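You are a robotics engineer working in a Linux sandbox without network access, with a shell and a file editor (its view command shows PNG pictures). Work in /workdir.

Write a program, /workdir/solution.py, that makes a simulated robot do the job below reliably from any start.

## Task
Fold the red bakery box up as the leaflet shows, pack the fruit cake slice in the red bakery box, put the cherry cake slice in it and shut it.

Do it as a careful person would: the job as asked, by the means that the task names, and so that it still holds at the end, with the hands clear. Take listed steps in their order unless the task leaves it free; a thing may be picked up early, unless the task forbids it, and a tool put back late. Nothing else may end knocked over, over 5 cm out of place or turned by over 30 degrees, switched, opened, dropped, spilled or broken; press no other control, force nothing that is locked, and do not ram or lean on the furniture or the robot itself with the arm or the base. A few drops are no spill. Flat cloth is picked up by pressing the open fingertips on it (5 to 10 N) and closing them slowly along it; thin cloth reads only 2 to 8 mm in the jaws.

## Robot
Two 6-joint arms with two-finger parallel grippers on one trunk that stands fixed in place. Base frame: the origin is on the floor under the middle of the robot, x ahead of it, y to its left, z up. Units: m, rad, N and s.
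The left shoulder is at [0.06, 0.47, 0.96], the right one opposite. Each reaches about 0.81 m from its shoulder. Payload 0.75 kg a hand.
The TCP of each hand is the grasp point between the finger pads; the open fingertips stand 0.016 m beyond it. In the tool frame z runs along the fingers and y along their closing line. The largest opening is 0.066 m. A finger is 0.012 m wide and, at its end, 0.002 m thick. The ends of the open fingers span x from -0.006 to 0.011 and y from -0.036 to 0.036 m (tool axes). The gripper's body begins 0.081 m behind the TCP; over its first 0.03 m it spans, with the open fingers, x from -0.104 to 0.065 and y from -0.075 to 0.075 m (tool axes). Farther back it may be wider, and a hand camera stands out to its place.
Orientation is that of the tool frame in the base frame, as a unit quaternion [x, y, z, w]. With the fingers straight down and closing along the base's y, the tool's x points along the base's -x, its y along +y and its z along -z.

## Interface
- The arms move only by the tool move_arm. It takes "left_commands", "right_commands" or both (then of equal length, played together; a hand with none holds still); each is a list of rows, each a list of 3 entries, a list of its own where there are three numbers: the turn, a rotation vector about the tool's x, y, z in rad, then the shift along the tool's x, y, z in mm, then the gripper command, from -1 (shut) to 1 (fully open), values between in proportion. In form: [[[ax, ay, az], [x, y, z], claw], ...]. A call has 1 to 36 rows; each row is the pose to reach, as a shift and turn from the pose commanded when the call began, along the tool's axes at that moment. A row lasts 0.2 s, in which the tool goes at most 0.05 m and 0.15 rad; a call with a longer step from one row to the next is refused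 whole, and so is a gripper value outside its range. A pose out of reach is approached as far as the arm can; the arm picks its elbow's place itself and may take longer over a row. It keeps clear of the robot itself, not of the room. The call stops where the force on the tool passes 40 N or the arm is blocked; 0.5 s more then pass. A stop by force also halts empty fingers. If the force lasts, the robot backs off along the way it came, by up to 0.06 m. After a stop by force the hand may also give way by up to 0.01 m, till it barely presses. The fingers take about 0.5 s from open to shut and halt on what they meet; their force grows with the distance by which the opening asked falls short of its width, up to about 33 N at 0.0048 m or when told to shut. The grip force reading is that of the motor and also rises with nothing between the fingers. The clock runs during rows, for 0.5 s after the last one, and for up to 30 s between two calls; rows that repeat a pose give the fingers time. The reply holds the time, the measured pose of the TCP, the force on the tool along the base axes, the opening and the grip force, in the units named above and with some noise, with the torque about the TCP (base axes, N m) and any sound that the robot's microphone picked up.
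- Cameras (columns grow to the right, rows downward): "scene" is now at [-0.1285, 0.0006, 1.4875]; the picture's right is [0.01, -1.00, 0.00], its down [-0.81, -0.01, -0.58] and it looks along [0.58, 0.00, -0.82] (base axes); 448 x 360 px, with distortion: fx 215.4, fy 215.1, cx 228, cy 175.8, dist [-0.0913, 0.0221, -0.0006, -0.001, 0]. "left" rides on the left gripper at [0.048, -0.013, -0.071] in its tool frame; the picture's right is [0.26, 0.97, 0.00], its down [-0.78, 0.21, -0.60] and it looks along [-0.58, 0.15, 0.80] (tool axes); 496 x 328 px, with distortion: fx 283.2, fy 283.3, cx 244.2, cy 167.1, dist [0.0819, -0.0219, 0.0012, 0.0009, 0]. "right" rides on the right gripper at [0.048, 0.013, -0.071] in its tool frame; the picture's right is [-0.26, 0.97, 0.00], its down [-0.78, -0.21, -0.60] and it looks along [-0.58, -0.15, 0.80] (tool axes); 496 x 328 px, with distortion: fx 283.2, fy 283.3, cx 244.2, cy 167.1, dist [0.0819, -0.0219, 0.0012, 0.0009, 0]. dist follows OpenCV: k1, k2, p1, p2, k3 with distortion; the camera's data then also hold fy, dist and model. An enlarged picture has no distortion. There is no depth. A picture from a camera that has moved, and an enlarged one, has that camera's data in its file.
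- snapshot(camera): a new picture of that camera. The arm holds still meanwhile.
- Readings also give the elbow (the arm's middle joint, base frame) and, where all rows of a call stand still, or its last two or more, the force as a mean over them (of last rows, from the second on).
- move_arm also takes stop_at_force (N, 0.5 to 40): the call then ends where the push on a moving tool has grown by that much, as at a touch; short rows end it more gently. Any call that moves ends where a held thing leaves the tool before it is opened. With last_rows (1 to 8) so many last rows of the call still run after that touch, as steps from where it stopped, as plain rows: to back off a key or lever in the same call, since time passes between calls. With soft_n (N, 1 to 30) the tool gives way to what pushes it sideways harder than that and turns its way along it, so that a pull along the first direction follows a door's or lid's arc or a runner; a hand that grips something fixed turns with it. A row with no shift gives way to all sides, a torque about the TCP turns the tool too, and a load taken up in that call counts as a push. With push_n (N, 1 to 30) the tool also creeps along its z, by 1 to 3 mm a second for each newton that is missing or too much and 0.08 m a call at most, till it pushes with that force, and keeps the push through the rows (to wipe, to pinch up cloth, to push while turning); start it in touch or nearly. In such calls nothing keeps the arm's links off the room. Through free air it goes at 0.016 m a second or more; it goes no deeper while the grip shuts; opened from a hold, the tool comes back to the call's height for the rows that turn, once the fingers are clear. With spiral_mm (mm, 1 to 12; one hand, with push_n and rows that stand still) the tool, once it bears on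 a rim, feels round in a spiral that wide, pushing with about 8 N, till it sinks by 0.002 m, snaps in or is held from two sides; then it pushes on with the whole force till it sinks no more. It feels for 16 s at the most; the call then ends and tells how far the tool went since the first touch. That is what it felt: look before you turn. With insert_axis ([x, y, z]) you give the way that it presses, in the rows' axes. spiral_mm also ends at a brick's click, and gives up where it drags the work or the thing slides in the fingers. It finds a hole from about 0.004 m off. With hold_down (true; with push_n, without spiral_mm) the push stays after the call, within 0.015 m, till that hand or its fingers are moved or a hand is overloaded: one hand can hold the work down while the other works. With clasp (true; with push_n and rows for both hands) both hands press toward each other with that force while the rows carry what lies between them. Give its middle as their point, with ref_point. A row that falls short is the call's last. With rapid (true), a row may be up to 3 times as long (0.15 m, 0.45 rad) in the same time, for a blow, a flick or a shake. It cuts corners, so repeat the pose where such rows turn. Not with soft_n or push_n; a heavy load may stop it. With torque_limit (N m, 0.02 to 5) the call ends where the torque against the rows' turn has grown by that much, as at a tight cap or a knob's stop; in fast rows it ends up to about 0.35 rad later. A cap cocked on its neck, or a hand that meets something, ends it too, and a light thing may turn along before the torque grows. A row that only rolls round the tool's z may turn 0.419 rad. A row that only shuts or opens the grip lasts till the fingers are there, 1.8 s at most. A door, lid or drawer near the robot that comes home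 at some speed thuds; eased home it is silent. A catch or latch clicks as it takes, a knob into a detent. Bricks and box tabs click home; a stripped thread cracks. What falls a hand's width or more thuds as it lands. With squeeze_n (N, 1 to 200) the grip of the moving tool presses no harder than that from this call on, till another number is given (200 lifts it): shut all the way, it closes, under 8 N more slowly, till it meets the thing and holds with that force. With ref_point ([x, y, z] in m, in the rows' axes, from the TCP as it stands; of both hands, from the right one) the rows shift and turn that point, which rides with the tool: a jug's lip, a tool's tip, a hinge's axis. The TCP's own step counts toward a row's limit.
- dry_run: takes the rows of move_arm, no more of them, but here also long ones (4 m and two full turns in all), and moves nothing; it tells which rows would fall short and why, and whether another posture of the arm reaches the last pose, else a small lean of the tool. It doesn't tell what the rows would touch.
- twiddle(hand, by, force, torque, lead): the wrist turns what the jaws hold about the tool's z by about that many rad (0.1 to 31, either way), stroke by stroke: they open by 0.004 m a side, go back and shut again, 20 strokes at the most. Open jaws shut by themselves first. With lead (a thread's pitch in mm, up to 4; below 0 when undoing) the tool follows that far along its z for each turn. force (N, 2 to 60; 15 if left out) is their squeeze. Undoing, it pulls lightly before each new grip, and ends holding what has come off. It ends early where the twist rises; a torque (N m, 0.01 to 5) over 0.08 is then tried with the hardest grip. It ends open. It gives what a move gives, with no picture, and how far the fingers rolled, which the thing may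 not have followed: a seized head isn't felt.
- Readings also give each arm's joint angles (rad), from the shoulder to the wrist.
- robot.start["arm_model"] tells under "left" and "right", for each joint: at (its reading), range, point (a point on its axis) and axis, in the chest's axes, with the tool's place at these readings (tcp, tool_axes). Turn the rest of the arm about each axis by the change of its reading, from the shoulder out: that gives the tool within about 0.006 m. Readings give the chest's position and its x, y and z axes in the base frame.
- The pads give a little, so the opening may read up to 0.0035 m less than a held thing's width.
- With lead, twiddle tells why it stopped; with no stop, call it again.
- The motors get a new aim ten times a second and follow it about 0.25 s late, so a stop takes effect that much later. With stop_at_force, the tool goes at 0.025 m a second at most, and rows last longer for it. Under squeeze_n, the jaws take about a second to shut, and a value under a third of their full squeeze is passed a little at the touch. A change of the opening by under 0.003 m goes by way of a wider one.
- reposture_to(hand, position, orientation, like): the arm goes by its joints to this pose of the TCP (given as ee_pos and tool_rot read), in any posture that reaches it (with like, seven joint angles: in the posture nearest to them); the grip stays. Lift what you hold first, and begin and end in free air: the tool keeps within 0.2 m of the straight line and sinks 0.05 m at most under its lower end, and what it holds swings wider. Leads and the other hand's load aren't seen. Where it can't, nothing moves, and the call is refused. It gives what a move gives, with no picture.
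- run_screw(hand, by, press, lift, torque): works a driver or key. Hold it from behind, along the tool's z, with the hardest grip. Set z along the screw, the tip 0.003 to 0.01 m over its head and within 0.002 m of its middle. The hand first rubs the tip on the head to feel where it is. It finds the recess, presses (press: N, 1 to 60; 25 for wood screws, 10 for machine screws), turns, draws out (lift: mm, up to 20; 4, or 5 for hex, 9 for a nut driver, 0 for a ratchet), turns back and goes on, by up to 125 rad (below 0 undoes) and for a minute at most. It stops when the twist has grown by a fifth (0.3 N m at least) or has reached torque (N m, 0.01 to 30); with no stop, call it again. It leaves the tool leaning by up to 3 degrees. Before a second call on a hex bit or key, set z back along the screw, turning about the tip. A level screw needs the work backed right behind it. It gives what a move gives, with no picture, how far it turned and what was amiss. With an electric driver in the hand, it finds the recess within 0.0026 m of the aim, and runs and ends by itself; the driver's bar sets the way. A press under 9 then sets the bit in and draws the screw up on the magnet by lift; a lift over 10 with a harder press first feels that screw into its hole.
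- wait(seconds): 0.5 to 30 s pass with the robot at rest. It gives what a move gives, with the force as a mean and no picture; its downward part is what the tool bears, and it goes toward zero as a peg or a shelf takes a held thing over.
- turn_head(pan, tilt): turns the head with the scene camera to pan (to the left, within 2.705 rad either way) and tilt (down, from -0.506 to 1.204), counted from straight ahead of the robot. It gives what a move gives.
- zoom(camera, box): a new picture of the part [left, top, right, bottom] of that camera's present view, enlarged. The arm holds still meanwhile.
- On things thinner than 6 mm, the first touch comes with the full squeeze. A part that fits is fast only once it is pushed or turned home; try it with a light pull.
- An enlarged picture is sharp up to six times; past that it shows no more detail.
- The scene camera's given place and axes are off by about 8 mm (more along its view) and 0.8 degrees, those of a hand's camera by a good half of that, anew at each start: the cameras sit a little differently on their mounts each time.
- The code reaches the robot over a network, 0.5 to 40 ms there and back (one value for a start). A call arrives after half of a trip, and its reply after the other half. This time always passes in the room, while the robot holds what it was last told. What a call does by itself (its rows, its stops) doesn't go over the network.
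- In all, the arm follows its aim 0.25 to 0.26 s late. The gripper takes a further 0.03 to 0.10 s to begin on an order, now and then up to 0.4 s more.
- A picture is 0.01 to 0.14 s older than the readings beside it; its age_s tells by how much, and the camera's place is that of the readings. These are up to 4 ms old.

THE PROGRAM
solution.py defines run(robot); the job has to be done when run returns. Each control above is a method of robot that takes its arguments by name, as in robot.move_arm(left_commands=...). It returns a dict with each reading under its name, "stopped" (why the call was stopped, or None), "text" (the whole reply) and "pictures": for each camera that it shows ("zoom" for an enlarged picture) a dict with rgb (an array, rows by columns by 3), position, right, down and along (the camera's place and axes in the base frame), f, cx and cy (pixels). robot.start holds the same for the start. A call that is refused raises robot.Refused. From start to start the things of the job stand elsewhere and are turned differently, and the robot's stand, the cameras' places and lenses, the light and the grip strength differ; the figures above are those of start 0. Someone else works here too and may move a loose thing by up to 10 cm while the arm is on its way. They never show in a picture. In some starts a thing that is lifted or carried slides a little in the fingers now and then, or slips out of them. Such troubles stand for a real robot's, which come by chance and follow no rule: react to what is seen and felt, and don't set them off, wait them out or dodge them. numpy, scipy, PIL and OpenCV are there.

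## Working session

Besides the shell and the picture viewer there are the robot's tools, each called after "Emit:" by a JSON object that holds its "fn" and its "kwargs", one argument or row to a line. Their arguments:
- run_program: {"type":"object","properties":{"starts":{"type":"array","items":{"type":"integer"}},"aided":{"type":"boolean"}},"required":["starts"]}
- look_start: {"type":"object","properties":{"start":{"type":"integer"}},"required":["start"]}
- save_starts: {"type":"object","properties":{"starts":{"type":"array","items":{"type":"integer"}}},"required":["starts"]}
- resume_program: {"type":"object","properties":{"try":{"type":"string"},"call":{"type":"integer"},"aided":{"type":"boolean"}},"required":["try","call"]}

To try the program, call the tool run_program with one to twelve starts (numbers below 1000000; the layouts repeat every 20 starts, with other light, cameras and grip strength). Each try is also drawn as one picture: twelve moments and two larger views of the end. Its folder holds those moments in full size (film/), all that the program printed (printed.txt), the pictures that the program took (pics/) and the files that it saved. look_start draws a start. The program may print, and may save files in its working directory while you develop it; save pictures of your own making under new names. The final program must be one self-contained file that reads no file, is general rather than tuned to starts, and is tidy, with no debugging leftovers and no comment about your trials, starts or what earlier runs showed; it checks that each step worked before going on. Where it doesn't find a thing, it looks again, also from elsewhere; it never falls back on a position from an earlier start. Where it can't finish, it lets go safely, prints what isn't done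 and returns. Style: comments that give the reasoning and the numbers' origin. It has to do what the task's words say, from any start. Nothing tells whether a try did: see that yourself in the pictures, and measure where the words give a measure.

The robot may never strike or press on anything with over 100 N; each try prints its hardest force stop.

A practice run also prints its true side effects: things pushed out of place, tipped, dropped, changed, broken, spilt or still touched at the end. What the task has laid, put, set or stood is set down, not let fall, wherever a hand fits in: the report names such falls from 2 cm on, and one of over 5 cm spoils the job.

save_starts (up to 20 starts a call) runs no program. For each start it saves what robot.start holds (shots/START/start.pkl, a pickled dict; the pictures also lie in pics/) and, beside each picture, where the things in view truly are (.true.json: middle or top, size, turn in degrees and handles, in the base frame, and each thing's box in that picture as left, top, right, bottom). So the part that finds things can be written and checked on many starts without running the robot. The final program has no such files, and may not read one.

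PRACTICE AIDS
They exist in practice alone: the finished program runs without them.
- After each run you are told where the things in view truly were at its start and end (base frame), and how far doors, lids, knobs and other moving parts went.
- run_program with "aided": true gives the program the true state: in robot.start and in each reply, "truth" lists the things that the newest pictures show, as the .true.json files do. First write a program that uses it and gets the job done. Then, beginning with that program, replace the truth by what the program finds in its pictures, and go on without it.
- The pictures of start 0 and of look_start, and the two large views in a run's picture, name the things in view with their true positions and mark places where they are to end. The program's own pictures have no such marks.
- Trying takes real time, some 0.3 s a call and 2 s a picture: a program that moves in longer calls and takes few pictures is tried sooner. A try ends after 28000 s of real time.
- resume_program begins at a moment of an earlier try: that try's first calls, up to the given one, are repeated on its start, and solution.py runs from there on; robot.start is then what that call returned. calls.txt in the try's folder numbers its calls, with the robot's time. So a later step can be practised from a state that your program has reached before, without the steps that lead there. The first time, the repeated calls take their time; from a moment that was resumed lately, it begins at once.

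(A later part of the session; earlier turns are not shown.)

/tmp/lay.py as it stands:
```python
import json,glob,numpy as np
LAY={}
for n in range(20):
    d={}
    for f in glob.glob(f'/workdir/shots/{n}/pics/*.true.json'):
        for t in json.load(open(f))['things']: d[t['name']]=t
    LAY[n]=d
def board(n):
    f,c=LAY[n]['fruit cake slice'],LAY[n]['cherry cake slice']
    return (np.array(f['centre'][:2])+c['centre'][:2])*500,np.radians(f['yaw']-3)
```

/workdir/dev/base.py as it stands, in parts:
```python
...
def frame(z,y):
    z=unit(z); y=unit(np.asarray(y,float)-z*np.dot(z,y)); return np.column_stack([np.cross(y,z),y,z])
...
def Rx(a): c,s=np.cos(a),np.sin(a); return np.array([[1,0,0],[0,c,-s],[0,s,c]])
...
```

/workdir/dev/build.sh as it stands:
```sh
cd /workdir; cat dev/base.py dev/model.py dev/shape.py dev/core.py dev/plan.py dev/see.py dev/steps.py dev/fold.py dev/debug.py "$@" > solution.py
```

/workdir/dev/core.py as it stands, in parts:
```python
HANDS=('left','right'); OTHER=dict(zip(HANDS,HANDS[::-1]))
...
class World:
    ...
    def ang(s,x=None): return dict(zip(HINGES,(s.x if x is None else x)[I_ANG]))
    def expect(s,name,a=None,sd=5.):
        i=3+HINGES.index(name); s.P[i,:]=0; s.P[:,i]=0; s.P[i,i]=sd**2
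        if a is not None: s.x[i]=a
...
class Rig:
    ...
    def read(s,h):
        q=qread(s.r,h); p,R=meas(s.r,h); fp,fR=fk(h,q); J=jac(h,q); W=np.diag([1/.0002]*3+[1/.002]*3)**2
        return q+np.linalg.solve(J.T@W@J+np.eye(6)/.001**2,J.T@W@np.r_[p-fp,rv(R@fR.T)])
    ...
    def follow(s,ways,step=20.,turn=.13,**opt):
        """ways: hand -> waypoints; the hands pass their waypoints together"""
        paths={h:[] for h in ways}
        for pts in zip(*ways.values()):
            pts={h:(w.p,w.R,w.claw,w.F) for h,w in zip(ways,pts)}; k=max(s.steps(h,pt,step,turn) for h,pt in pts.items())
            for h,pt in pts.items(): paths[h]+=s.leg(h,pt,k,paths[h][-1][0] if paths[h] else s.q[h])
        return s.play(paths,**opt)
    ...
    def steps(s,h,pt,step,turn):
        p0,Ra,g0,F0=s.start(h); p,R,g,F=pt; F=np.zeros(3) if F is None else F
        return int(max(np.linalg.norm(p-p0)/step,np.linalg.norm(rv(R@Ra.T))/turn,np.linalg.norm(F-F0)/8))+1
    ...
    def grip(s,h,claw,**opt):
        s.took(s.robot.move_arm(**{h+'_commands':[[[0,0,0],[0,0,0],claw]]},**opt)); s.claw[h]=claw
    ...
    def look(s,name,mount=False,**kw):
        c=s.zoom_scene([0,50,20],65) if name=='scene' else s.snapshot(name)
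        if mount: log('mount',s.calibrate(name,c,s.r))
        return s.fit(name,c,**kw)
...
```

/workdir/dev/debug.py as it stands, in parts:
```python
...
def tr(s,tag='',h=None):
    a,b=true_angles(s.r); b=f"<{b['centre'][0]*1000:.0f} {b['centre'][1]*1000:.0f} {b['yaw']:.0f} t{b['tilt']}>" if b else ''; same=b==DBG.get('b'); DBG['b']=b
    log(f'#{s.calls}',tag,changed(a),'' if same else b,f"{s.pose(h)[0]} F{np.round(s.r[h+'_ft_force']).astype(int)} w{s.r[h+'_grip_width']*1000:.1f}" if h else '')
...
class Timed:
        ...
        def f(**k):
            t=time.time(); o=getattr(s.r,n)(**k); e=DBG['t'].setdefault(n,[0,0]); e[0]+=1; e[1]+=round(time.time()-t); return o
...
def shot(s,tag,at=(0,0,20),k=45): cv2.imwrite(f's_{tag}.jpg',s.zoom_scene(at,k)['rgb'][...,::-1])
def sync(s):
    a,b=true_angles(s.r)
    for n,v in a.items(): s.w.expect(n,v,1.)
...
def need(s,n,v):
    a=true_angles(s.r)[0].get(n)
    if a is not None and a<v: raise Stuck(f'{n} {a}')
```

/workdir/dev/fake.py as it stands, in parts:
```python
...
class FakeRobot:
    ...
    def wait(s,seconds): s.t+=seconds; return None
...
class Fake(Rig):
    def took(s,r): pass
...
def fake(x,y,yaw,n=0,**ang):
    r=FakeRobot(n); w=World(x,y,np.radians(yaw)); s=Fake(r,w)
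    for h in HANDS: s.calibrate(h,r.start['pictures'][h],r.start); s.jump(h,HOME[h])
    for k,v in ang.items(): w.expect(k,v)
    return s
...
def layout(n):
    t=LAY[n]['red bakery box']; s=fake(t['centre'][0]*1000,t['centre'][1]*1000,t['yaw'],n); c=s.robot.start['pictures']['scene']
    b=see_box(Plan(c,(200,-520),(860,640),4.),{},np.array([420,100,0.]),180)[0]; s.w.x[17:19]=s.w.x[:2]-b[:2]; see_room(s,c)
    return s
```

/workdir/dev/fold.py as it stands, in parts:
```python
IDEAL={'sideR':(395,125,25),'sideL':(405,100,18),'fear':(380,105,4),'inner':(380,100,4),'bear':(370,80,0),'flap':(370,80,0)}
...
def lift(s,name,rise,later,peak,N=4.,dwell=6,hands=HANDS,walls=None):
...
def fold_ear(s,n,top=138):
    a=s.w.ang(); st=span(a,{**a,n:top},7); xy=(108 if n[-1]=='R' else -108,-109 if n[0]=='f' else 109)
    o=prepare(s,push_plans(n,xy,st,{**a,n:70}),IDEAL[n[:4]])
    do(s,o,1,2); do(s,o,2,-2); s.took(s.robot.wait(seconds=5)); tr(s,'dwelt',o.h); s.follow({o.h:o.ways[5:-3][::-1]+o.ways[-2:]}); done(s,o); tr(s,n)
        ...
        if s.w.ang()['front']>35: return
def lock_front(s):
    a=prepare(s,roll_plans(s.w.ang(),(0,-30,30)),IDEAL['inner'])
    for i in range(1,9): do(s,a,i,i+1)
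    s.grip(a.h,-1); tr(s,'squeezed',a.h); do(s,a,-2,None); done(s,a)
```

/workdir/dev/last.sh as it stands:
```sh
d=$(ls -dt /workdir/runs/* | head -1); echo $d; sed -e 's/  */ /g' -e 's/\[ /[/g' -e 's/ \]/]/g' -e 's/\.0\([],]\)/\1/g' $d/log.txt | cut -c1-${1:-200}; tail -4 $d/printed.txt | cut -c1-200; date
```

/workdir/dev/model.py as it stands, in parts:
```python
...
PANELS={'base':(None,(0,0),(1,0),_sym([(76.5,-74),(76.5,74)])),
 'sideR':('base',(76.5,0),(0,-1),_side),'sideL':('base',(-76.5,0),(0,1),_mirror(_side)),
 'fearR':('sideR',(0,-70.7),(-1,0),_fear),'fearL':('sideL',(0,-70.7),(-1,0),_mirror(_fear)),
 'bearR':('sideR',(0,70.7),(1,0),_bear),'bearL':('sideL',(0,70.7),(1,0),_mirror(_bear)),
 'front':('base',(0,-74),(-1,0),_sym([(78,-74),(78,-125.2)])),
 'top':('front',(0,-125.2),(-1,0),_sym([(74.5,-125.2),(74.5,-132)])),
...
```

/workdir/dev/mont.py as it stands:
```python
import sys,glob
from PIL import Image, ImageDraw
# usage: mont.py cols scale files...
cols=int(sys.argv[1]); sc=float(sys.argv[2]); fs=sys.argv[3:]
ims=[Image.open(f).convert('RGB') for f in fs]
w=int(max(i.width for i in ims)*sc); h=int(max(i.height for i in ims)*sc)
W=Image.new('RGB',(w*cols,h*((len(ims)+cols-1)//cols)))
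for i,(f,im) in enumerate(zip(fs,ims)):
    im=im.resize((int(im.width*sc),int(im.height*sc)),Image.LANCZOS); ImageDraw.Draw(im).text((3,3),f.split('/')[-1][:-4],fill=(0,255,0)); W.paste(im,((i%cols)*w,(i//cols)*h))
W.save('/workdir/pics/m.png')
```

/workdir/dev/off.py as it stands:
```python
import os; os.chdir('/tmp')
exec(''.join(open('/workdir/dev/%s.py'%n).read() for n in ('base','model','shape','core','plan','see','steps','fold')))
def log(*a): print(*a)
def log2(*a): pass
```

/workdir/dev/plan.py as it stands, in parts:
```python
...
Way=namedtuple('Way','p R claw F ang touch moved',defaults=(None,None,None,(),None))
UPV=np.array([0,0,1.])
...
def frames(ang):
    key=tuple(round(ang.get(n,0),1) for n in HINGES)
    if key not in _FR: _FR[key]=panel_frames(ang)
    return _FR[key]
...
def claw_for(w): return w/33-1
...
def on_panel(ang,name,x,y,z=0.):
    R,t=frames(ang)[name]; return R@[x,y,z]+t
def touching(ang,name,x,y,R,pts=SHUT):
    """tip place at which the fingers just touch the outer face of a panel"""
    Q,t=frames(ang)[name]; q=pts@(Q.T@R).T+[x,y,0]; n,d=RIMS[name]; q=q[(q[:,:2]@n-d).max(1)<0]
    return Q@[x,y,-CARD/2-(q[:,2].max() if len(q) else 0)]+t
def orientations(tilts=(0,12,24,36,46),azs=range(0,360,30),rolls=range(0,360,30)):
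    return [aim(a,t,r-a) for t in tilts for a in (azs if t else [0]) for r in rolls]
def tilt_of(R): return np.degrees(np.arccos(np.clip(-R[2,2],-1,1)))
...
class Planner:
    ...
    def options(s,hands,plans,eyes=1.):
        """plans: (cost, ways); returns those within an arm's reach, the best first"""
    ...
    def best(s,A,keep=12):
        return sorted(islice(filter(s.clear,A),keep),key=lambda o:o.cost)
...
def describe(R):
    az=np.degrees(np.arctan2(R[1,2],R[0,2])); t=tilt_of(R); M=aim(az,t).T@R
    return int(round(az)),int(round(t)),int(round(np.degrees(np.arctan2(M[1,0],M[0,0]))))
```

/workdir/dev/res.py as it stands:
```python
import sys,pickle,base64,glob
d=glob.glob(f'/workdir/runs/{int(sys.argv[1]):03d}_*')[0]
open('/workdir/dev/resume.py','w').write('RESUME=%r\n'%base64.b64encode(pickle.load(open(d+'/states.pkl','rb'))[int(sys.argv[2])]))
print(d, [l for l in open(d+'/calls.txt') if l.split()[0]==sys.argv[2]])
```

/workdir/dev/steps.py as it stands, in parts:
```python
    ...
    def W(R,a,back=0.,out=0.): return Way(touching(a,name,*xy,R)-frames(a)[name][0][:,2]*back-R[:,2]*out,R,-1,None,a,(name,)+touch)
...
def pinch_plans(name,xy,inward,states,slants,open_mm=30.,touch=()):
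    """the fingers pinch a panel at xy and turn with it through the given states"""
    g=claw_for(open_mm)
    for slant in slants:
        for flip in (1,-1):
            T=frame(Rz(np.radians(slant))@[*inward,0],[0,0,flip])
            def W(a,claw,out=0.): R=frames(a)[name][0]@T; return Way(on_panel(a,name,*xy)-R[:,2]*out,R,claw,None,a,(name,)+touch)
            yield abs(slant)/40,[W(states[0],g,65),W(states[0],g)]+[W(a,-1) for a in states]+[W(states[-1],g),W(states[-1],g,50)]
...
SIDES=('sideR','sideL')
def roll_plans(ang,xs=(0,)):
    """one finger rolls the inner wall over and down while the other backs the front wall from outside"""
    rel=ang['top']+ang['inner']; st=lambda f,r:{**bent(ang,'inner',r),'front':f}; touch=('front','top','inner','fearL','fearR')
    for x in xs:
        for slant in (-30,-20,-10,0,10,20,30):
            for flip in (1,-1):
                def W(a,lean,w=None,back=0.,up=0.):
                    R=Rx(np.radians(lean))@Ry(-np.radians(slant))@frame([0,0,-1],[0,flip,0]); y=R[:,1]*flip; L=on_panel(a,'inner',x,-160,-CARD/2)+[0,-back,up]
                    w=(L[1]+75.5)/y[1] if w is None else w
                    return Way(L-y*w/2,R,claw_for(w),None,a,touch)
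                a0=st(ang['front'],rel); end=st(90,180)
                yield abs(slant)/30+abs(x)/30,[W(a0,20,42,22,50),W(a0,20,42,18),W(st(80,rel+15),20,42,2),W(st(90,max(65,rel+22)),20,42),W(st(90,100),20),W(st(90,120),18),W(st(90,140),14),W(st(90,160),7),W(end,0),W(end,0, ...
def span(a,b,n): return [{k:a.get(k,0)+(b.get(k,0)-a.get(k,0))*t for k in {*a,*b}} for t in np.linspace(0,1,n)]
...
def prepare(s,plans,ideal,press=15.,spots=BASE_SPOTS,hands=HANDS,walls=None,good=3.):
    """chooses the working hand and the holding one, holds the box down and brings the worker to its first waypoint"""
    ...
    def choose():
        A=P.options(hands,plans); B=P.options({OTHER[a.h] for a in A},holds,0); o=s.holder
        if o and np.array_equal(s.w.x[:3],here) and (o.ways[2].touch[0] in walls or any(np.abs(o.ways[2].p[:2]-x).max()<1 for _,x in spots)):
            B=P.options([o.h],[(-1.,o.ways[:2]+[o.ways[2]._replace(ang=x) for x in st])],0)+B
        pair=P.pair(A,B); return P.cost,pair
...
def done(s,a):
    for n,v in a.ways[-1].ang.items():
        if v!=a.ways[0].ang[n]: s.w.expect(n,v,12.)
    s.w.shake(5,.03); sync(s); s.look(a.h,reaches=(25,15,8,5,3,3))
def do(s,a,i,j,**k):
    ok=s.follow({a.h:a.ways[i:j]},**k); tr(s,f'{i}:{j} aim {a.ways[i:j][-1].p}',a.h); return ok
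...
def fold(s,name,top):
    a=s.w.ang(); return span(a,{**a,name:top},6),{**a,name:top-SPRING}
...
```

```bash
cd /workdir; sh dev/last.sh 230
```

```text
/workdir/runs/049_start0
arrange inf -> 1.5 [380. 100. 4.] left 0.5
#98 led [-114.8 -13.9 27.] sideR=83 sideL=89 fearR=-3 fearL=79 bearR=-3 <382 101 5 t1> [-114.1 -13.5 25.1] F[10 -14 -6] w1.6
box off [0. 0. 0.] 0.8 0.03
#101 moved [381.1 100.] 5 sideL=82 <382 100 5 t0> 
do [('right', 1.3, 18, (90, 37, 0), [96, -108, 31]), ('left', 0.2, 33, (0, 0, 90), [-76, 0, 27])] 1.4
#107 pinched sideL=90 <381 101 5 t0> [-77.9 1.6 24.] F[-1 1 10] w1.6
#109 1:2 aim [108.3 -107.5 29.2] [107.7 -107.3 29.] F[-16 -14 5] w0.0
#110 2:-2 aim [51.1 -45.8 36.5] sideR=74 fearR=133 [49. -44.9 36.5] F[-14 -17 5] w0.0
#111 dwelt [49.5 -43.5 36.6] F[-10 -11 4] w0.0
#113 fearR fearR=78 
do [('right', 1.7, 20, (90, 8, 90), [18, -160, 3]), ('left', 1.9, 10, (0, 0, -90), [-76, 50, 27])] 6.3
#120 pinched [-77.6 52.1 22.7] F[0 -1 11] w1.8
#122 1:2 aim [18. -163.5 13.5] [17.7 -163.2 13.3] F[2 2 5] w49.9
felt right 0.1 sd 1.1
#126 slid [18. -156.5 3.5] [18.9 -157. 4.] F[0 -7 14] w51.7
#127 rose [18. -143.8 54.5] front=17 top=13 inner=11 [18.5 -141.3 54.4] F[8 4 -8] w50.8
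#128 8:13 aim [18. -17.7 60.] sideR=86 fearR=104 fearL=90 front=90 top=72 inner=14 <382 104 6 t0> [21. -17.3 69.2] F[-6 -11 8] w33.6
#129 dwelt sideR=87 top=78 inner=11 [20.4 -16.8 66.7] F[-4 -7 6] w33.9
#130 13:None aim [18. -100.9 137.9] sideR=83 fearR=82 fearL=87 front=50 top=44 inner=2 <382 103 6 t0> [19. -99.6 138.2] F[0 0 -8] w43.9
do [('right', 1.8, 23, (63, 22, -116), [-30, -82, 70]), ('left', 0.4, 31, (0, 0, 90), [76, 25, 27])] 2.1
#139 pinched sideR=89 sideL=81 fearR=86 fearL=80 front=49 <379 104 6 t0> [74.6 26.3 22.5] F[8 -8 14] w1.8
#141 1:2 aim [-30. -145. 68.3] [-30.9 -145.1 67.5] F[2 2 5] w42.1
#142 2:3 aim [-30. -81.6 70.1] sideL=78 fearR=89 fearL=87 front=79 top=50 [-29. -83.3 68.7] F[-8 -16 1] w42.1
#143 3:4 aim [-30. -64.7 63.3] sideL=80 fearL=102 front=90 top=58 inner=3 [-28.7 -65.4 61.9] F[-8 -17 3] w41.7
#144 4:5 aim [-30. -58.2 47.4] sideL=88 top=81 inner=8 [-28. -57.8 49.8] F[-7 -16 7] w36.9
#145 5:6 aim [-30. -59.3 38.1] sideL=90 fearL=99 top=90 [-27.9 -56.2 45.1] F[-8 -15 7] w34.0
#146 6:7 aim [-30. -62. 31.2] fearL=95 top=97 inner=13 <380 104 5 t0> [-27.7 -57.2 42.8] F[-8 -16 10] w28.8
!! stopped in row 1 (right hand): the held thing left the tool; the commanded pose is now the measured one
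#149 7:8 aim [-30. -65.9 26.9] fearL=90 front=88 top=95 inner=52 <381 106 5 t0> [-27.8 -61.4 38.3] F[0 -2 -1] w19.0
#150 8:9 aim [-30. -70.6 24.7] inner=64 [-27.5 -63.6 39.4] F[-7 -16 10] w13.2
#151 squeezed [-27.4 -63.5 39.4] F[-6 -15 9] w13.2
#152 -2:None aim [-30. -70.7 79.7] sideL=82 fearL=82 front=56 top=58 inner=34 <379 103 6 t0> [-31.2 -69. 79.9] F[0 1 -8] w30.4
354 252.0 {'snapshot': [16, 17], 'move_arm': [40, 265], 'zoom': [3, 3], 'wait': [2, 42], 'reposture_to': [2, 10]}
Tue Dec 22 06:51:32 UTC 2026
```

```bash
cd /workdir; ls runs/049_start0/*.jpg | tail -8; python dev/mont.py 3 .9 runs/049_start0/s_front.jpg runs/049_start0/s_locked.jpg $(ls runs/049_start0/pics/*right.png | tail -1)  $(ls runs/049_start0/film/* | tail -5 | head -3)
```

```text
runs/049_start0/v117_left.jpg
runs/049_start0/v121_right.jpg
runs/049_start0/v123_right.jpg
runs/049_start0/v131_right.jpg
runs/049_start0/v135_right.jpg
runs/049_start0/v136_left.jpg
runs/049_start0/v140_right.jpg
runs/049_start0/v153_right.jpg
```

View /workdir/pics/m.png

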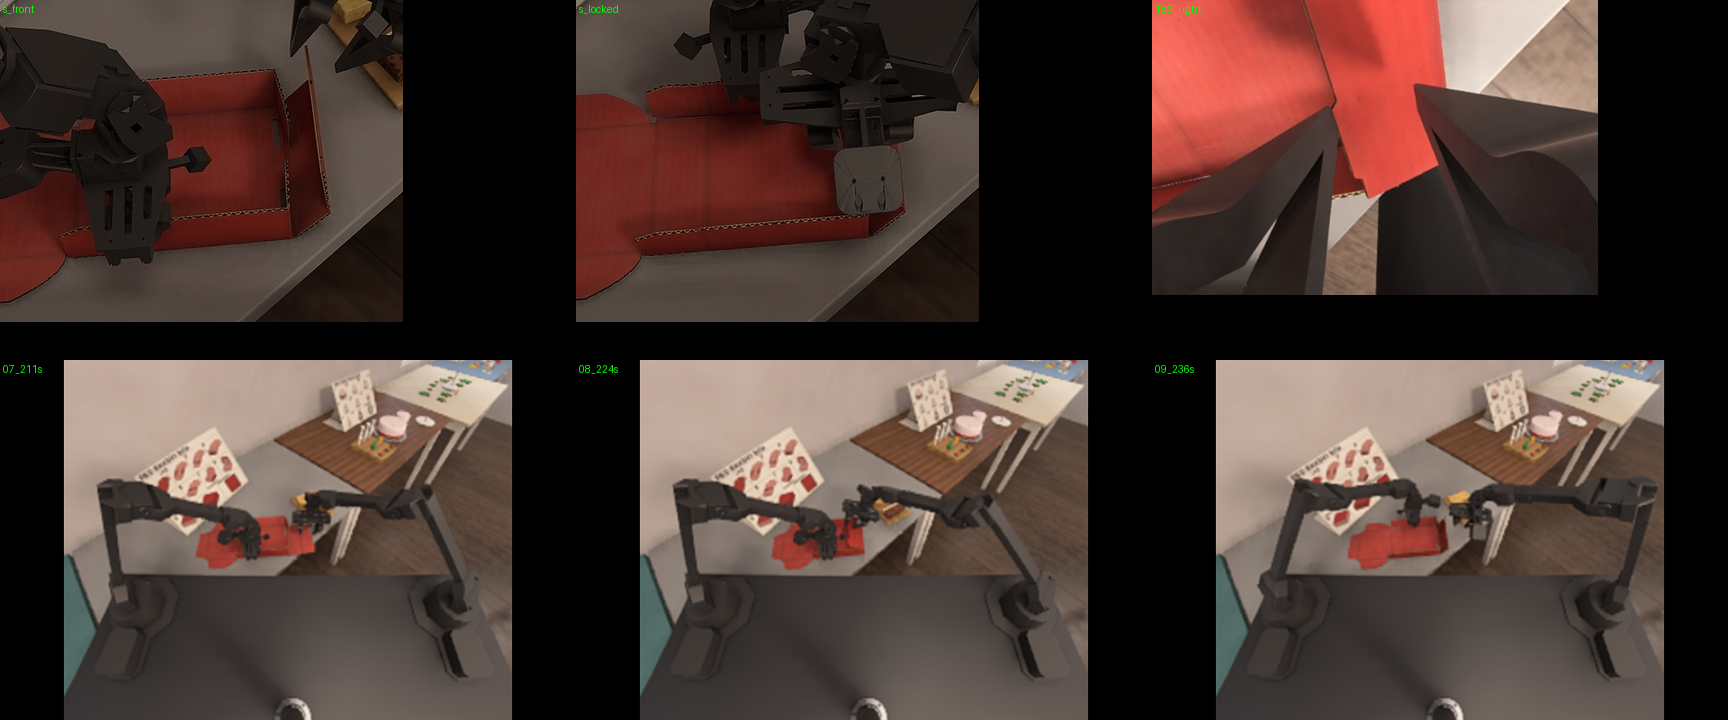

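```bash
cd /workdir; python - <<'E'
s=open('dev/steps.py').read()
s=s.replace("L=on_panel(a,'inner',x,-160,-CARD/2)+[0,-back,up]","L=on_panel(a,'inner',x,-169,-CARD/2)+[0,-back,up]")
s=s.replace("def W(a,lean,w=None,back=0.,up=0.):","def W(a,lean,w=None,back=0.,up=0.,push=0.):")
s=s.replace("return Way(L-y*w/2,R,claw_for(w),None,a,touch)","return Way(L-y*w/2,R,claw_for(w),-UPV*push,a,touch)")
s=s.replace("[W(a0,20,42,22,50),W(a0,20,42,18),W(st(80,rel+15),20,42,2),W(st(90,max(65,rel+22)),20,42),W(st(90,100),20),W(st(90,120),18),W(st(90,140),14),W(st(90,160),7),W(end,0),",
 "[W(a0,20,50,22,50),W(a0,20,50,*((18,0) if ang['front']+rel<120 else (0,18))),W(st(80,rel+10),20,50,2),W(st(90,max(65,rel+18)),20,50,push=2),W(st(90,max(100,rel+24)),20,push=5),W(st(90,125),18,push=6),W(st(90,145),14,push=6),W(st(90,162),7,push=5),W(end,0,push=4),")
open('dev/steps.py','w').write(s)
E
cat > dev/e1.py <<'E'
def test(s):
    sync(s); lock_front(s); shot(s,'locked'); s.look('scene'); tr(s,'end'); need(s,'inner',80)
    for n in ('bearR','bearL'): fold_ear(s,n)
E
python dev/res.py 49 131; sh dev/build.sh dev/resume.py dev/e1.py
```

```text
/workdir/runs/049_start0 ['131 226.8 s snapshot\n']
```

Emit:
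{"fn": "resume_program", "kwargs": {
  "try": "049_start0",
  "call": 131,
  "aided": true
}}

```text
start 0: the program ran to its end; ended at 253 s after 23 calls; force stops 0; side effects: sb box inner is still touched; sb box right side is still touched; picture: runs/050_start0/film.png
truly, at the start (base frame, m): red bakery box middle [0.351, 0.151, 0.741], turned 32.0 degrees; fruit cake slice middle [0.536, -0.107, 0.76], turned -56.0 degrees; red bakery box inside top [0.35, 0.153, 0.743], turned 32.0 degrees; cherry cake slice middle [0.613, -0.061, 0.76], turned -63.0 degrees; red bakery box back wall middle [0.298, 0.236, 0.741], turned to -0.0 degrees (shut 90.0, open 0.0); red bakery box left side middle [0.264, 0.097, 0.741], turned to -0.0 degrees (shut 90.0, open 0.0); red bakery box left back ear middle [0.212, 0.182, 0.741], turned to 0.0 degrees (shut 90.0, open 0.0); red bakery box front wall middle [0.404, 0.067, 0.741], turned to -0.0 degrees (shut 90.0, open 0.0); red bakery box right side middle [0.438, 0.205, 0.741], turned to -0.0 degrees (shut 90.0, open 0.0); red bakery box right back ear middle [0.385, 0.29, 0.741], turned to 0.0 degrees (shut 90.0, open 0.0); red bakery box left front ear middle [0.317, 0.013, 0.741], turned to -0.0 degrees (shut 90.0, open 0.0); red bakery box wall top middle [0.419, 0.042, 0.741], turned to -0.0 degrees (shut 90.0, open 0.0); red bakery box lid middle [0.248, 0.316, 0.741], turned to 0.0 degrees (shut 90.0, open 0.0); red bakery box right front ear middle [0.49, 0.12, 0.741], turned to -0.0 degrees (shut 90.0, open 0.0); red bakery box inner wall middle [0.434, 0.018, 0.741], turned to 0.0 degrees (shut 90.0, open 0.0); red bakery box right lid wing middle [0.324, 0.367, 0.741], turned to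 0.0 degrees (shut 90.0, open 0.0)
truly, at the end (base frame, m): red bakery box middle [0.38, 0.105, 0.742], turned 6.0 degrees; fruit cake slice middle [0.536, -0.108, 0.76], turned -56.0 degrees; red bakery box inside top [0.379, 0.106, 0.743], turned 6.0 degrees; cherry cake slice middle [0.613, -0.062, 0.76], turned -63.0 degrees; red bakery box right side middle [0.456, 0.113, 0.768], turned to 89.3 degrees (shut 90.0, open 0.0); red bakery box inner wall middle [0.387, 0.033, 0.801], turned to 37.5 degrees (shut 90.0, open 0.0); red bakery box left front ear middle [0.336, 0.025, 0.772], turned to 83.0 degrees (shut 90.0, open 0.0); red bakery box wall top middle [0.39, 0.008, 0.789], turned to 61.3 degrees (shut 90.0, open 0.0); red bakery box front wall middle [0.389, 0.018, 0.764], turned to 60.1 degrees (shut 90.0, open 0.0); red bakery box right back ear middle [0.447, 0.212, 0.767], turned to -3.0 degrees (shut 90.0, open 0.0); red bakery box right front ear middle [0.435, 0.038, 0.768], turned to 87.5 degrees (shut 90.0, open 0.0); red bakery box left side middle [0.3, 0.096, 0.767], turned to 81.5 degrees (shut 90.0, open 0.0); red bakery box back wall middle [0.369, 0.204, 0.742], turned to 0.2 degrees (shut 90.0, open 0.0); red bakery box left back ear middle [0.289, 0.195, 0.767], turned to -0.2 degrees (shut 90.0, open 0.0); red bakery box right lid wing middle [0.45, 0.31, 0.742], turned to 0.3 degrees (shut 90.0, open 0.0); red bakery box lid middle [0.359, 0.298, 0.742], turned to -0.0 degrees (shut 90.0, open 0.0)
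truly, parts that move: red bakery box back wall turns from 90 (shut) to 0 (open) degrees: -0 at the start, -0.2 to 0.3 on the way, 0.2 at the end; red bakery box left side turns from 90 (shut) to 0 (open) degrees: -0 at the start, -0 to 90.3 on the way, 81.5 at the end; red bakery box left back ear turns from 90 (shut) to 0 (open) degrees: 0 at the start, -0.3 to 0 on the way, -0.2 at the end; red bakery box front wall turns from 90 (shut) to 0 (open) degrees: -0 at the start, -0 to 89.9 on the way, 60.1 at the end; red bakery box right side turns from 90 (shut) to 0 (open) degrees: -0 at the start, -0 to 90 on the way, 89.3 at the end; red bakery box right back ear turns from 90 (shut) to 0 (open) degrees: 0 at the start, -3 to 0 on the way, -3 at the end; red bakery box left front ear turns from 90 (shut) to 0 (open) degrees: -0 at the start, -0 to 100.7 on the way, 83 at the end; red bakery box wall top turns from 90 (shut) to 0 (open) degrees: -0 at the start, -0 to 97.4 on the way, 61.3 at the end
```

```bash
cd /workdir; sh dev/last.sh 230
```

```text
/workdir/runs/050_start0
do [('right', 1.8, 19, (63, 22, -116), [-30, -80, 76]), ('left', 0.4, 32, (0, 0, 90), [76, 25, 27])] 2.1
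#138 pinched sideR=89 sideL=81 fearR=86 fearL=80 bearR=-3 front=49 top=45 inner=2 <380 105 6 t0> [74.5 25.8 23.2] F[12 -10 14] w1.7
#140 1:2 aim [-30. -147.9 75.6] [-30.9 -147.9 74.6] F[1 2 5] w50.1
#141 2:3 aim [-30. -80.5 76.4] sideL=78 fearR=89 fearL=86 front=78 top=52 [-29.4 -82.1 75.3] F[-8 -15 2] w49.5
#142 3:4 aim [-30. -60.9 66.9] sideL=80 fearL=100 front=88 top=60 inner=4 [-29.2 -62.2 65.1] F[-9 -15 4] w49.8
#143 4:5 aim [-30. -53.8 44.2] sideL=89 top=86 inner=9 [-29.4 -53.9 44.1] F[-6 -13 6] w46.1
#144 5:6 aim [-30. -56.1 29.6] fearL=92 front=90 top=97 inner=22 [-30. -55.2 31.] F[-7 -14 6] w41.2
#145 6:7 aim [-30. -60.3 21.5] fearL=90 inner=51 <380 107 5 t0> [-30.5 -60.3 22.4] F[-4 -8 9] w31.4
!! stopped in row 1 (right hand): the held thing left the tool; the commanded pose is now the measured one
!! stopped (right hand): the held thing left the tool; the commanded pose is now the measured one
#148 7:8 aim [-30. -65. 17.7] inner=63 <381 107 6 t0> [-31.1 -61.4 20.5] F[-1 -5 -2] w20.9
#149 8:9 aim [-30. -70.6 15.7] top=94 inner=66 <380 105 6 t0> [-31.7 -63.8 22.2] F[-5 -11 7] w19.5
#150 squeezed [-31.6 -64. 22.2] F[-5 -10 6] w19.5
#151 -2:None aim [-30. -70.7 70.7] sideL=82 fearL=83 front=60 top=61 inner=38 [-32.3 -69.7 70.5] F[0 0 -7] w30.4
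#154 end 
"solution.py", line 902, in test
 sync(s); lock_front(s); shot(s,'locked'); s.look('scene'); tr(s,'end'); need(s,'inner',80)
 ~~~~^^^^^^^^^^^^^^
 File "solution.py", line 899, in need
 if a is not None and a<v: raise Stuck(f'{n} {a}')
 ^^^^^^^^^^^^^^^^^^^^^^^
<run_path>.Stuck: inner 37.5

96 252.3 {'move_arm': [15, 82], 'snapshot': [4, 4], 'reposture_to': [2, 5], 'zoom': [2, 2]}
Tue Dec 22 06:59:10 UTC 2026
```

```bash
cd /workdir; python - <<'E'
s=open('dev/steps.py').read()
s=s.replace("on_panel(a,'inner',x,-169,","on_panel(a,'inner',x,-176,")
s=s.replace("W(st(90,145),14,push=6),W(st(90,162),7,push=5),W(end,0,push=4),","W(st(90,145),12,push=6),W(st(90,162),3,push=6),W(end,0,push=4),").replace("*((18,0) if","*((18,0) if").replace("20,50,","20,54,")
s=s.replace("W(st(90,180)","W(st(90,180)").replace("touch=('front','top','inner','fearL','fearR')\n    for x in xs","touch=('table','front','top','inner','fearL','fearR')\n    for x in xs")
open('dev/steps.py','w').write(s)
s=open('dev/fold.py').read()
s=s.replace("(0,-30,30)),IDEAL['inner'])","(-35,35)),IDEAL['inner'])").replace("    for i in range(1,9): do(s,a,i,i+1)\n    s.grip(a.h,-1); tr(s,'squeezed',a.h);","""    do(s,a,1,2); do(s,a,2,8); s.grip(a.h,-1); tr(s,'squeezed',a.h); s.look(a.h); s.follow({a.h:[a.ways[8]._replace(claw=-1)]}); tr(s,'centred',a.h)
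    if s.r[a.h+'_grip_width']>.0125:
        w=a.ways[8]
        for lean in (6,-4,7,0): s.follow({a.h:[w._replace(claw=-1,R=Rx(np.radians(lean))@w.R)]}); tr(s,f'rock {lean}',a.h)
   """)
open('dev/fold.py','w').write(s)
E
sh dev/build.sh dev/resume.py dev/e1.py
```

```text
(no output)
```

Emit:
{"fn": "resume_program", "kwargs": {
  "try": "049_start0",
  "call": 131,
  "aided": true
}}

```text
start 0: the program ran to its end; ended at 283 s after 41 calls; force stops 0; side effects: sb box left side is still touched; picture: runs/051_start0/film.png
truly, at the start (base frame, m): red bakery box middle [0.351, 0.151, 0.741], turned 32.0 degrees; fruit cake slice middle [0.536, -0.107, 0.76], turned -56.0 degrees; red bakery box inside top [0.35, 0.153, 0.743], turned 32.0 degrees; cherry cake slice middle [0.613, -0.061, 0.76], turned -63.0 degrees; red bakery box back wall middle [0.298, 0.236, 0.741], turned to -0.0 degrees (shut 90.0, open 0.0); red bakery box left side middle [0.264, 0.097, 0.741], turned to -0.0 degrees (shut 90.0, open 0.0); red bakery box left back ear middle [0.212, 0.182, 0.741], turned to 0.0 degrees (shut 90.0, open 0.0); red bakery box front wall middle [0.404, 0.067, 0.741], turned to -0.0 degrees (shut 90.0, open 0.0); red bakery box right side middle [0.438, 0.205, 0.741], turned to -0.0 degrees (shut 90.0, open 0.0); red bakery box right back ear middle [0.385, 0.29, 0.741], turned to 0.0 degrees (shut 90.0, open 0.0); red bakery box left front ear middle [0.317, 0.013, 0.741], turned to -0.0 degrees (shut 90.0, open 0.0); red bakery box wall top middle [0.419, 0.042, 0.741], turned to -0.0 degrees (shut 90.0, open 0.0); red bakery box lid middle [0.248, 0.316, 0.741], turned to 0.0 degrees (shut 90.0, open 0.0); red bakery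 box right front ear middle [0.49, 0.12, 0.741], turned to -0.0 degrees (shut 90.0, open 0.0); red bakery box inner wall middle [0.434, 0.018, 0.741], turned to 0.0 degrees (shut 90.0, open 0.0); red bakery box right lid wing middle [0.324, 0.367, 0.741], turned to 0.0 degrees (shut 90.0, open 0.0)
truly, at the end (base frame, m): red bakery box middle [0.38, 0.104, 0.741], turned 6.0 degrees; fruit cake slice middle [0.536, -0.108, 0.76], turned -56.0 degrees; red bakery box inside top [0.379, 0.106, 0.743], turned 6.0 degrees; cherry cake slice middle [0.613, -0.062, 0.76], turned -63.0 degrees; red bakery box left side middle [0.303, 0.096, 0.767], turned to 89.3 degrees (shut 90.0, open 0.0); red bakery box left front ear middle [0.34, 0.029, 0.767], turned to 89.6 degrees (shut 90.0, open 0.0); red bakery box inner wall middle [0.387, 0.037, 0.768], turned to 99.2 degrees (shut 90.0, open 0.0); red bakery box wall top middle [0.387, 0.034, 0.793], turned to 79.9 degrees (shut 90.0, open 0.0); red bakery box left back ear middle [0.323, 0.175, 0.767], turned to 79.4 degrees (shut 90.0, open 0.0); red bakery box front wall middle [0.387, 0.03, 0.767], turned to 89.5 degrees (shut 90.0, open 0.0); red bakery box back wall middle [0.369, 0.203, 0.742], turned to 0.1 degrees (shut 90.0, open 0.0); red bakery box lid middle [0.36, 0.297, 0.742], turned to -0.1 degrees (shut 90.0, open 0.0); red bakery box right back ear middle [0.419, 0.183, 0.766], turned to 82.7 degrees (shut 90.0, open 0.0); red bakery box left lid wing middle [0.268, 0.291, 0.742], turned to 0.3 degrees (shut 90.0, open 0.0); red bakery box right side middle [0.455, 0.112, 0.767], turned to 91.5 degrees (shut 90.0, open 0.0); red bakery box right lid wing middle [0.45, 0.31, 0.742], turned to 0.3 degrees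 (shut 90.0, open 0.0)
truly, parts that move: red bakery box back wall turns from 90 (shut) to 0 (open) degrees: -0 at the start, -0.2 to 0.1 on the way, 0.1 at the end; red bakery box left side turns from 90 (shut) to 0 (open) degrees: -0 at the start, -0 to 90.9 on the way, 89.3 at the end; red bakery box left back ear turns from 90 (shut) to 0 (open) degrees: 0 at the start, -0.2 to 136.9 on the way, 79.4 at the end; red bakery box front wall turns from 90 (shut) to 0 (open) degrees: -0 at the start, -0 to 90.5 on the way, 89.5 at the end; red bakery box right side turns from 90 (shut) to 0 (open) degrees: -0 at the start, -0 to 91.5 on the way, 91.5 at the end; red bakery box right back ear turns from 90 (shut) to 0 (open) degrees: 0 at the start, -3 to 142.4 on the way, 82.7 at the end; red bakery box left front ear turns from 90 (shut) to 0 (open) degrees: -0 at the start, -0 to 91.1 on the way, 89.6 at the end; red bakery box wall top turns from 90 (shut) to 0 (open) degrees: -0 at the start, -0 to 97.6 on the way, 79.9 at the end
```

```bash
cd /workdir; sh dev/last.sh 230
```

```text
/workdir/runs/051_start0
do [('right', 1.8, 19, (63, 22, 64), [-35, -77, 81]), ('left', 0.8, 21, (-90, 10, -180), [76, 25, 27])] 2.5
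#138 pinched sideR=89 sideL=81 fearR=87 bearR=-3 front=49 top=45 inner=2 <380 104 6 t0> [76.4 24. 24.4] F[6 -4 11] w1.8
#140 1:2 aim [-35. -149. 81.8] [-35.4 -148.8 80.9] F[2 2 6] w53.8
#141 2:8 aim [-35. -63.9 11.8] sideL=91 fearR=90 front=90 top=98 inner=60 <381 107 5 t0> [-33.9 -57.3 20.1] F[-5 -11 8] w24.1
#142 squeezed inner=63 [-33.7 -58. 20.] F[-4 -7 11] w20.1
#144 centred fearL=90 <380 106 6 t0> [-33.8 -59.4 20.5] F[-4 -9 8] w20.0
#145 rock 6 top=76 inner=93 [-34.1 -62.9 21.4] F[8 21 0] w14.4
#146 rock -4 sideL=88 fearL=91 top=71 inner=100 <380 105 6 t0> [-33.4 -63.7 21.] F[-7 -16 13] w13.2
#147 rock 7 fearL=90 inner=108 <380 106 6 t0> [-33.7 -65. 20.] F[11 23 1] w9.2
#148 rock 0 top=80 inner=100 <380 104 6 t0> [-33.8 -67.3 19.5] F[-9 -18 13] w8.6
SOUND heard: click, click
#149 -2:None aim [-35. -70.7 63.7] [-34.8 -68.7 66.4] F[1 0 -8] w30.6
#152 end 
do [('left', 0.8, 20, (-90, 12, -30), [92, 108, 33]), ('right', 0.8, 20, (90, 10, 180), [-76, -25, 27])] 1.5
#159 pinched <381 106 6 t0> [-75.2 -22.3 28.7] F[8 17 9] w2.2
#161 1:2 aim [103.7 107.6 33.1] [102.6 108.5 31.] F[-11 7 4] w0.0
#162 2:-2 aim [41.8 50.3 32.9] sideR=92 bearR=142 <380 106 6 t0> [41.6 52.3 29.7] F[-11 11 4] w0.0
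#163 dwelt <380 105 6 t0> [41.7 51. 29.6] F[-7 7 4] w0.0
#165 bearR bearR=83 
do [('left', 1.4, 22, (-120, 37, -90), [-102, 109, 33]), ('right', -0.7, 20, (90, 10, 180), [-76, -25, 27])] 0.7
#168 1:2 aim [-114.4 108.9 32.4] <380 104 6 t0> [-115.6 108.6 31.] F[-7 6 7] w0.0
#169 2:-2 aim [-48.1 45.2 33.5] bearL=136 [-47.2 45.9 32.2] F[-7 7 6] w0.0
#170 dwelt [-46.5 44.4 32.1] F[-4 4 5] w0.0
#172 bearL bearL=79 
199 283.2 {'move_arm': [26, 146], 'snapshot': [11, 13], 'zoom': [2, 2], 'wait': [2, 35]}
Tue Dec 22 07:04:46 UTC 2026
```

```bash
cd /workdir; python - <<'E'
s=open('dev/fold.py').read()
s=s[:s.index("def lock_front")]+'''def lock_front(s):
    a=prepare(s,roll_plans(s.w.ang(),(-35,35)),IDEAL['inner']); h=a.h; home=a.ways[8]._replace(claw=-1); heard=len(s.sounds)
    do(s,a,1,2); do(s,a,2,8); s.grip(h,-1); tr(s,'squeezed',h)
    for k in range(5):
        s.follow({h:[home._replace(R=Rx(np.radians(lean))@home.R) for lean in (7,7,7,-4,-4)]}); tr(s,'rocked',h)
        if s.r[h+'_grip_width']<.0105: break
    s.follow({h:[home]}); s.follow({h:a.ways[-2:-1]}); do(s,a,-1,None); done(s,a)
def raise_back(s):
    a=s.w.ang(); st=lambda b,l,f:{**a,'back':b,'lid':l,'flap':f}
    lift(s,'flap',[st(4,3,4),st(9,6,10)],[(st(16,10,18),0,50,.3),(st(26,14,24),0,50,.6),(st(40,16,26),2,50,1),(st(58,14,22),8,50,1),(st(76,12,15),20,50,1),(st(91,16,5),40,50,1),(st(70,12,2),40,50,1),(st(50,10,0),30,50,1)],5,N=3,dwell=4)
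def twist_plans(ang,name):
    if name=='flap':
        for x in (0,-25,25):
            st=span(ang,{**ang,'back':22,'flap':112-ang['lid']},5); st+=span(st[-1],{**ang,'back':40,'flap':48},3)[1:]
            for cost,ways in pinch_plans(name,(x,291),(0,-1),st,(0,-15,15,-30,30),36): yield cost+abs(x)/60,ways
    else:
        k=1 if name[-1]=='R' else -1
        for back in (ang['back'],80):
            st=span(ang,{**ang,'back':back,name:128},6); st+=span(st[-1],{**ang,name:64},3)[1:]
            for cost,ways in pinch_plans(name,(103*k,230),(0,-1),st,(0,-10*k,-20*k,-30*k),36,('lid','flap')): yield cost,ways
def clamp_plans(ang,name,reach=29.):
    """the jaws straddle a crease from outside and shut it like a book"""
    _,pt,ax,_=PANELS[name]; ax=np.array([*ax,0.]); out=np.cross(UPV,ax); wing=name!='flap'
    for along,slant,(back,lid),flip in product((205,185) if wing else (0,-25,25),(25,38,50,65) if wing else (90,70,110),((ang['back'],ang['lid']),(85,ang['lid'])) if wing else ((90,20),(90,35)),(1,-1)):
        def W(a,w=None,away=0.,push=0.,turn=None):
            F,t=frames(a)['lid']; half=np.radians(180-a[name])/2; inward=F@(UPV*np.sin(half)-out*np.cos(half)); across=F@(UPV*np.cos(half)+out*np.sin(half))
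            hinge=F@([0,-1,0] if wing else ax); apex=on_panel(a,'lid',*((pt[0],along) if wing else (along,pt[1])))
            z=hinge*np.cos(np.radians(slant))+inward*np.sin(np.radians(slant)); R=frame(z,across*flip); gap=2*reach*np.sin(half)+CARD*np.cos(half)
            p=apex+inward*(reach*np.cos(half)-CARD/2*np.sin(half)-5*np.cos(np.radians(slant)))
            w=gap if w is None else w
            if turn is not None: p=p-across*gap/2+turn[:,1]*flip*w/2; R=turn
            return Way(p-R[:,2]*away,R,claw_for(w),None,a,(name,'lid','flap'))
        at=lambda v:{**ang,'back':back,'lid':lid,name:v}; rest={**ang,name:96}; first=at(ang[name])
        if wing: ways=[W(ang,64,70),W(ang,64),W(ang)]; last=[W(rest,62),W(rest,64,60)]
        else:
            R=W(first).R; ways=[W(ang,64,60,turn=R),W(ang,64,4,turn=R),W(span(ang,first,3)[1],64,turn=R),W(first,64,turn=R),W(first)]
            last=[W({**rest,'back':75},64,turn=R),W(rest,64,turn=R),W(rest,64,55,turn=R)]
        yield abs(slant-(38 if wing else 90))/50,ways+[W(at(v)) for v in (100,125,150)]+[W(at(172),0),W(at(140)),W(at(105),60)]+last
def fold_on_lid(s,n):
    if s.w.ang()[n]<35:
        a=prepare(s,twist_plans(s.w.ang(),n),IDEAL['flap']); do(s,a,1,2); s.look(a.h); s.grip(a.h,-1); tr(s,'pinched',a.h); do(s,a,2,-4); do(s,a,-4,-2); do(s,a,-2,None); done(s,a)
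    a=prepare(s,clamp_plans(s.w.ang(),n),IDEAL['flap']); k=[w.claw for w in a.ways].index(-1); do(s,a,1,2); s.look(a.h); do(s,a,2,k-2); do(s,a,k-2,k+1)
    s.took(s.robot.wait(seconds=4 if n=='flap' else 1)); tr(s,'dwelt',a.h); do(s,a,k+1,None); done(s,a)
def shut_plans(ang):
    st=span(ang,{**ang,'back':90,'lid':15},4)+[{**ang,'back':90,'lid':v} for v in (30,44,57)]; end=[{**ang,'back':90,'lid':v} for v in (68,80,91)]
    for R,x in product(orientations((30,40,50),range(210,331,15)),(0,-20,20)):
        def W(a,back=0.,out=0.): return Way(touching(a,'lid',x,238,R)-frames(a)['lid'][0][:,2]*back-R[:,2]*out,R,-1,None,a,('lid','flap'))
        yield abs(tilt_of(R)-42)/30+abs(R[0,2])+abs(x)/50,[W(ang,14,55),W(ang,12)]+[W(a) for a in st+end]+[W(end[-1],8),W(end[-1],40,20)]
'''
open('dev/fold.py','w').write(s)
E
cat > /tmp/map.py <<'E'
import sys
exec(open('/workdir/dev/fake.py').read())
def log(*a): pass
class Done(Exception): pass
def arrange(s,choose,*a):
    c,(a,b)=choose(); raise Done('%s%.1f%s%s'%(a.h[0],c,b.ways[2].touch[0][-1],describe(a.ways[1].R) if len(sys.argv)>2 else ''))
def T(f,*a,**after):
    try: f(s,*a)
    except Done as e: out.append(str(e))
    except Stuck as e: out.append('-%s-'%str(e).split('(')[1].split(',')[0])
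    for n,v in after.items(): s.w.expect(n,v)
for x,y,yaw in eval(sys.argv[1]):
        t0=time.time(); s=layout(0); s.w.x[:3]=x,y,np.radians(yaw); out=[]
        for n in SIDES+('fearR','fearL','front','top','inner'): s.w.expect(n,90)
        for n in ('bearR','bearL'): s.w.expect(n,80)
        T(raise_back,back=52,lid=10)
        for n in ('wingR','wingL','flap'): T(fold_on_lid,n,**{n:50 if n=='flap' else 65}); T(fold_on_lid,n,**{n:96})
        T(lambda s:arrange(s,lambda:(lambda A:(A[0].cost,(A[0],A[0])))(s.plan.best(s.plan.options(HANDS,shut_plans(s.w.ang()))))))
        print(x,y,yaw,*out,round(time.time()-t0),flush=True)
E
export OMP_NUM_THREADS=1; (python /tmp/map.py "[(370,80,0),(380,104,6),(345,100,0)]" v > /tmp/m1.txt 2>&1 & python /tmp/map.py "[(370,80,-15),(370,80,15),(400,60,0),(370,40,0)]" > /tmp/m2.txt 2>&1; wait); cat /tmp/m1.txt /tmp/m2.txt
```

```text
370 80 0 l3.4L(-90, 8, -90) -8- -14- -4- -0- l0.6t(-90, 28, -90) l2.0t(-90, 45, -90) l0.6d(-105, 40, -105) 4
380 104 6 l3.8L(-90, 8, -90) -8- -14- l5.3L(-39, 40, -47) -0- l0.9L(-90, 28, -90) l2.0t(-90, 45, -90) l0.6d(-105, 40, -105) 4
345 100 0 l3.7e(-90, 8, -90) -8- -15- -6- -0- l0.7t(-90, 28, -90) l2.0t(-90, 45, -90) l0.6d(-105, 40, -105) 4
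370 80 -15 l4.0t -4- -6- l5.0t -6- l0.5t l1.9t l0.5d 4
370 80 15 l4.2L -8- l2.2L -10- -0- l0.6L l2.2t l0.7d 4
400 60 0 l3.3L -6- -6- -2- -0- l0.6t l2.6t l0.5d 4
370 40 0 l3.4L -7- -12- l5.0t -0- l0.5t l2.5t l0.6d 4
```

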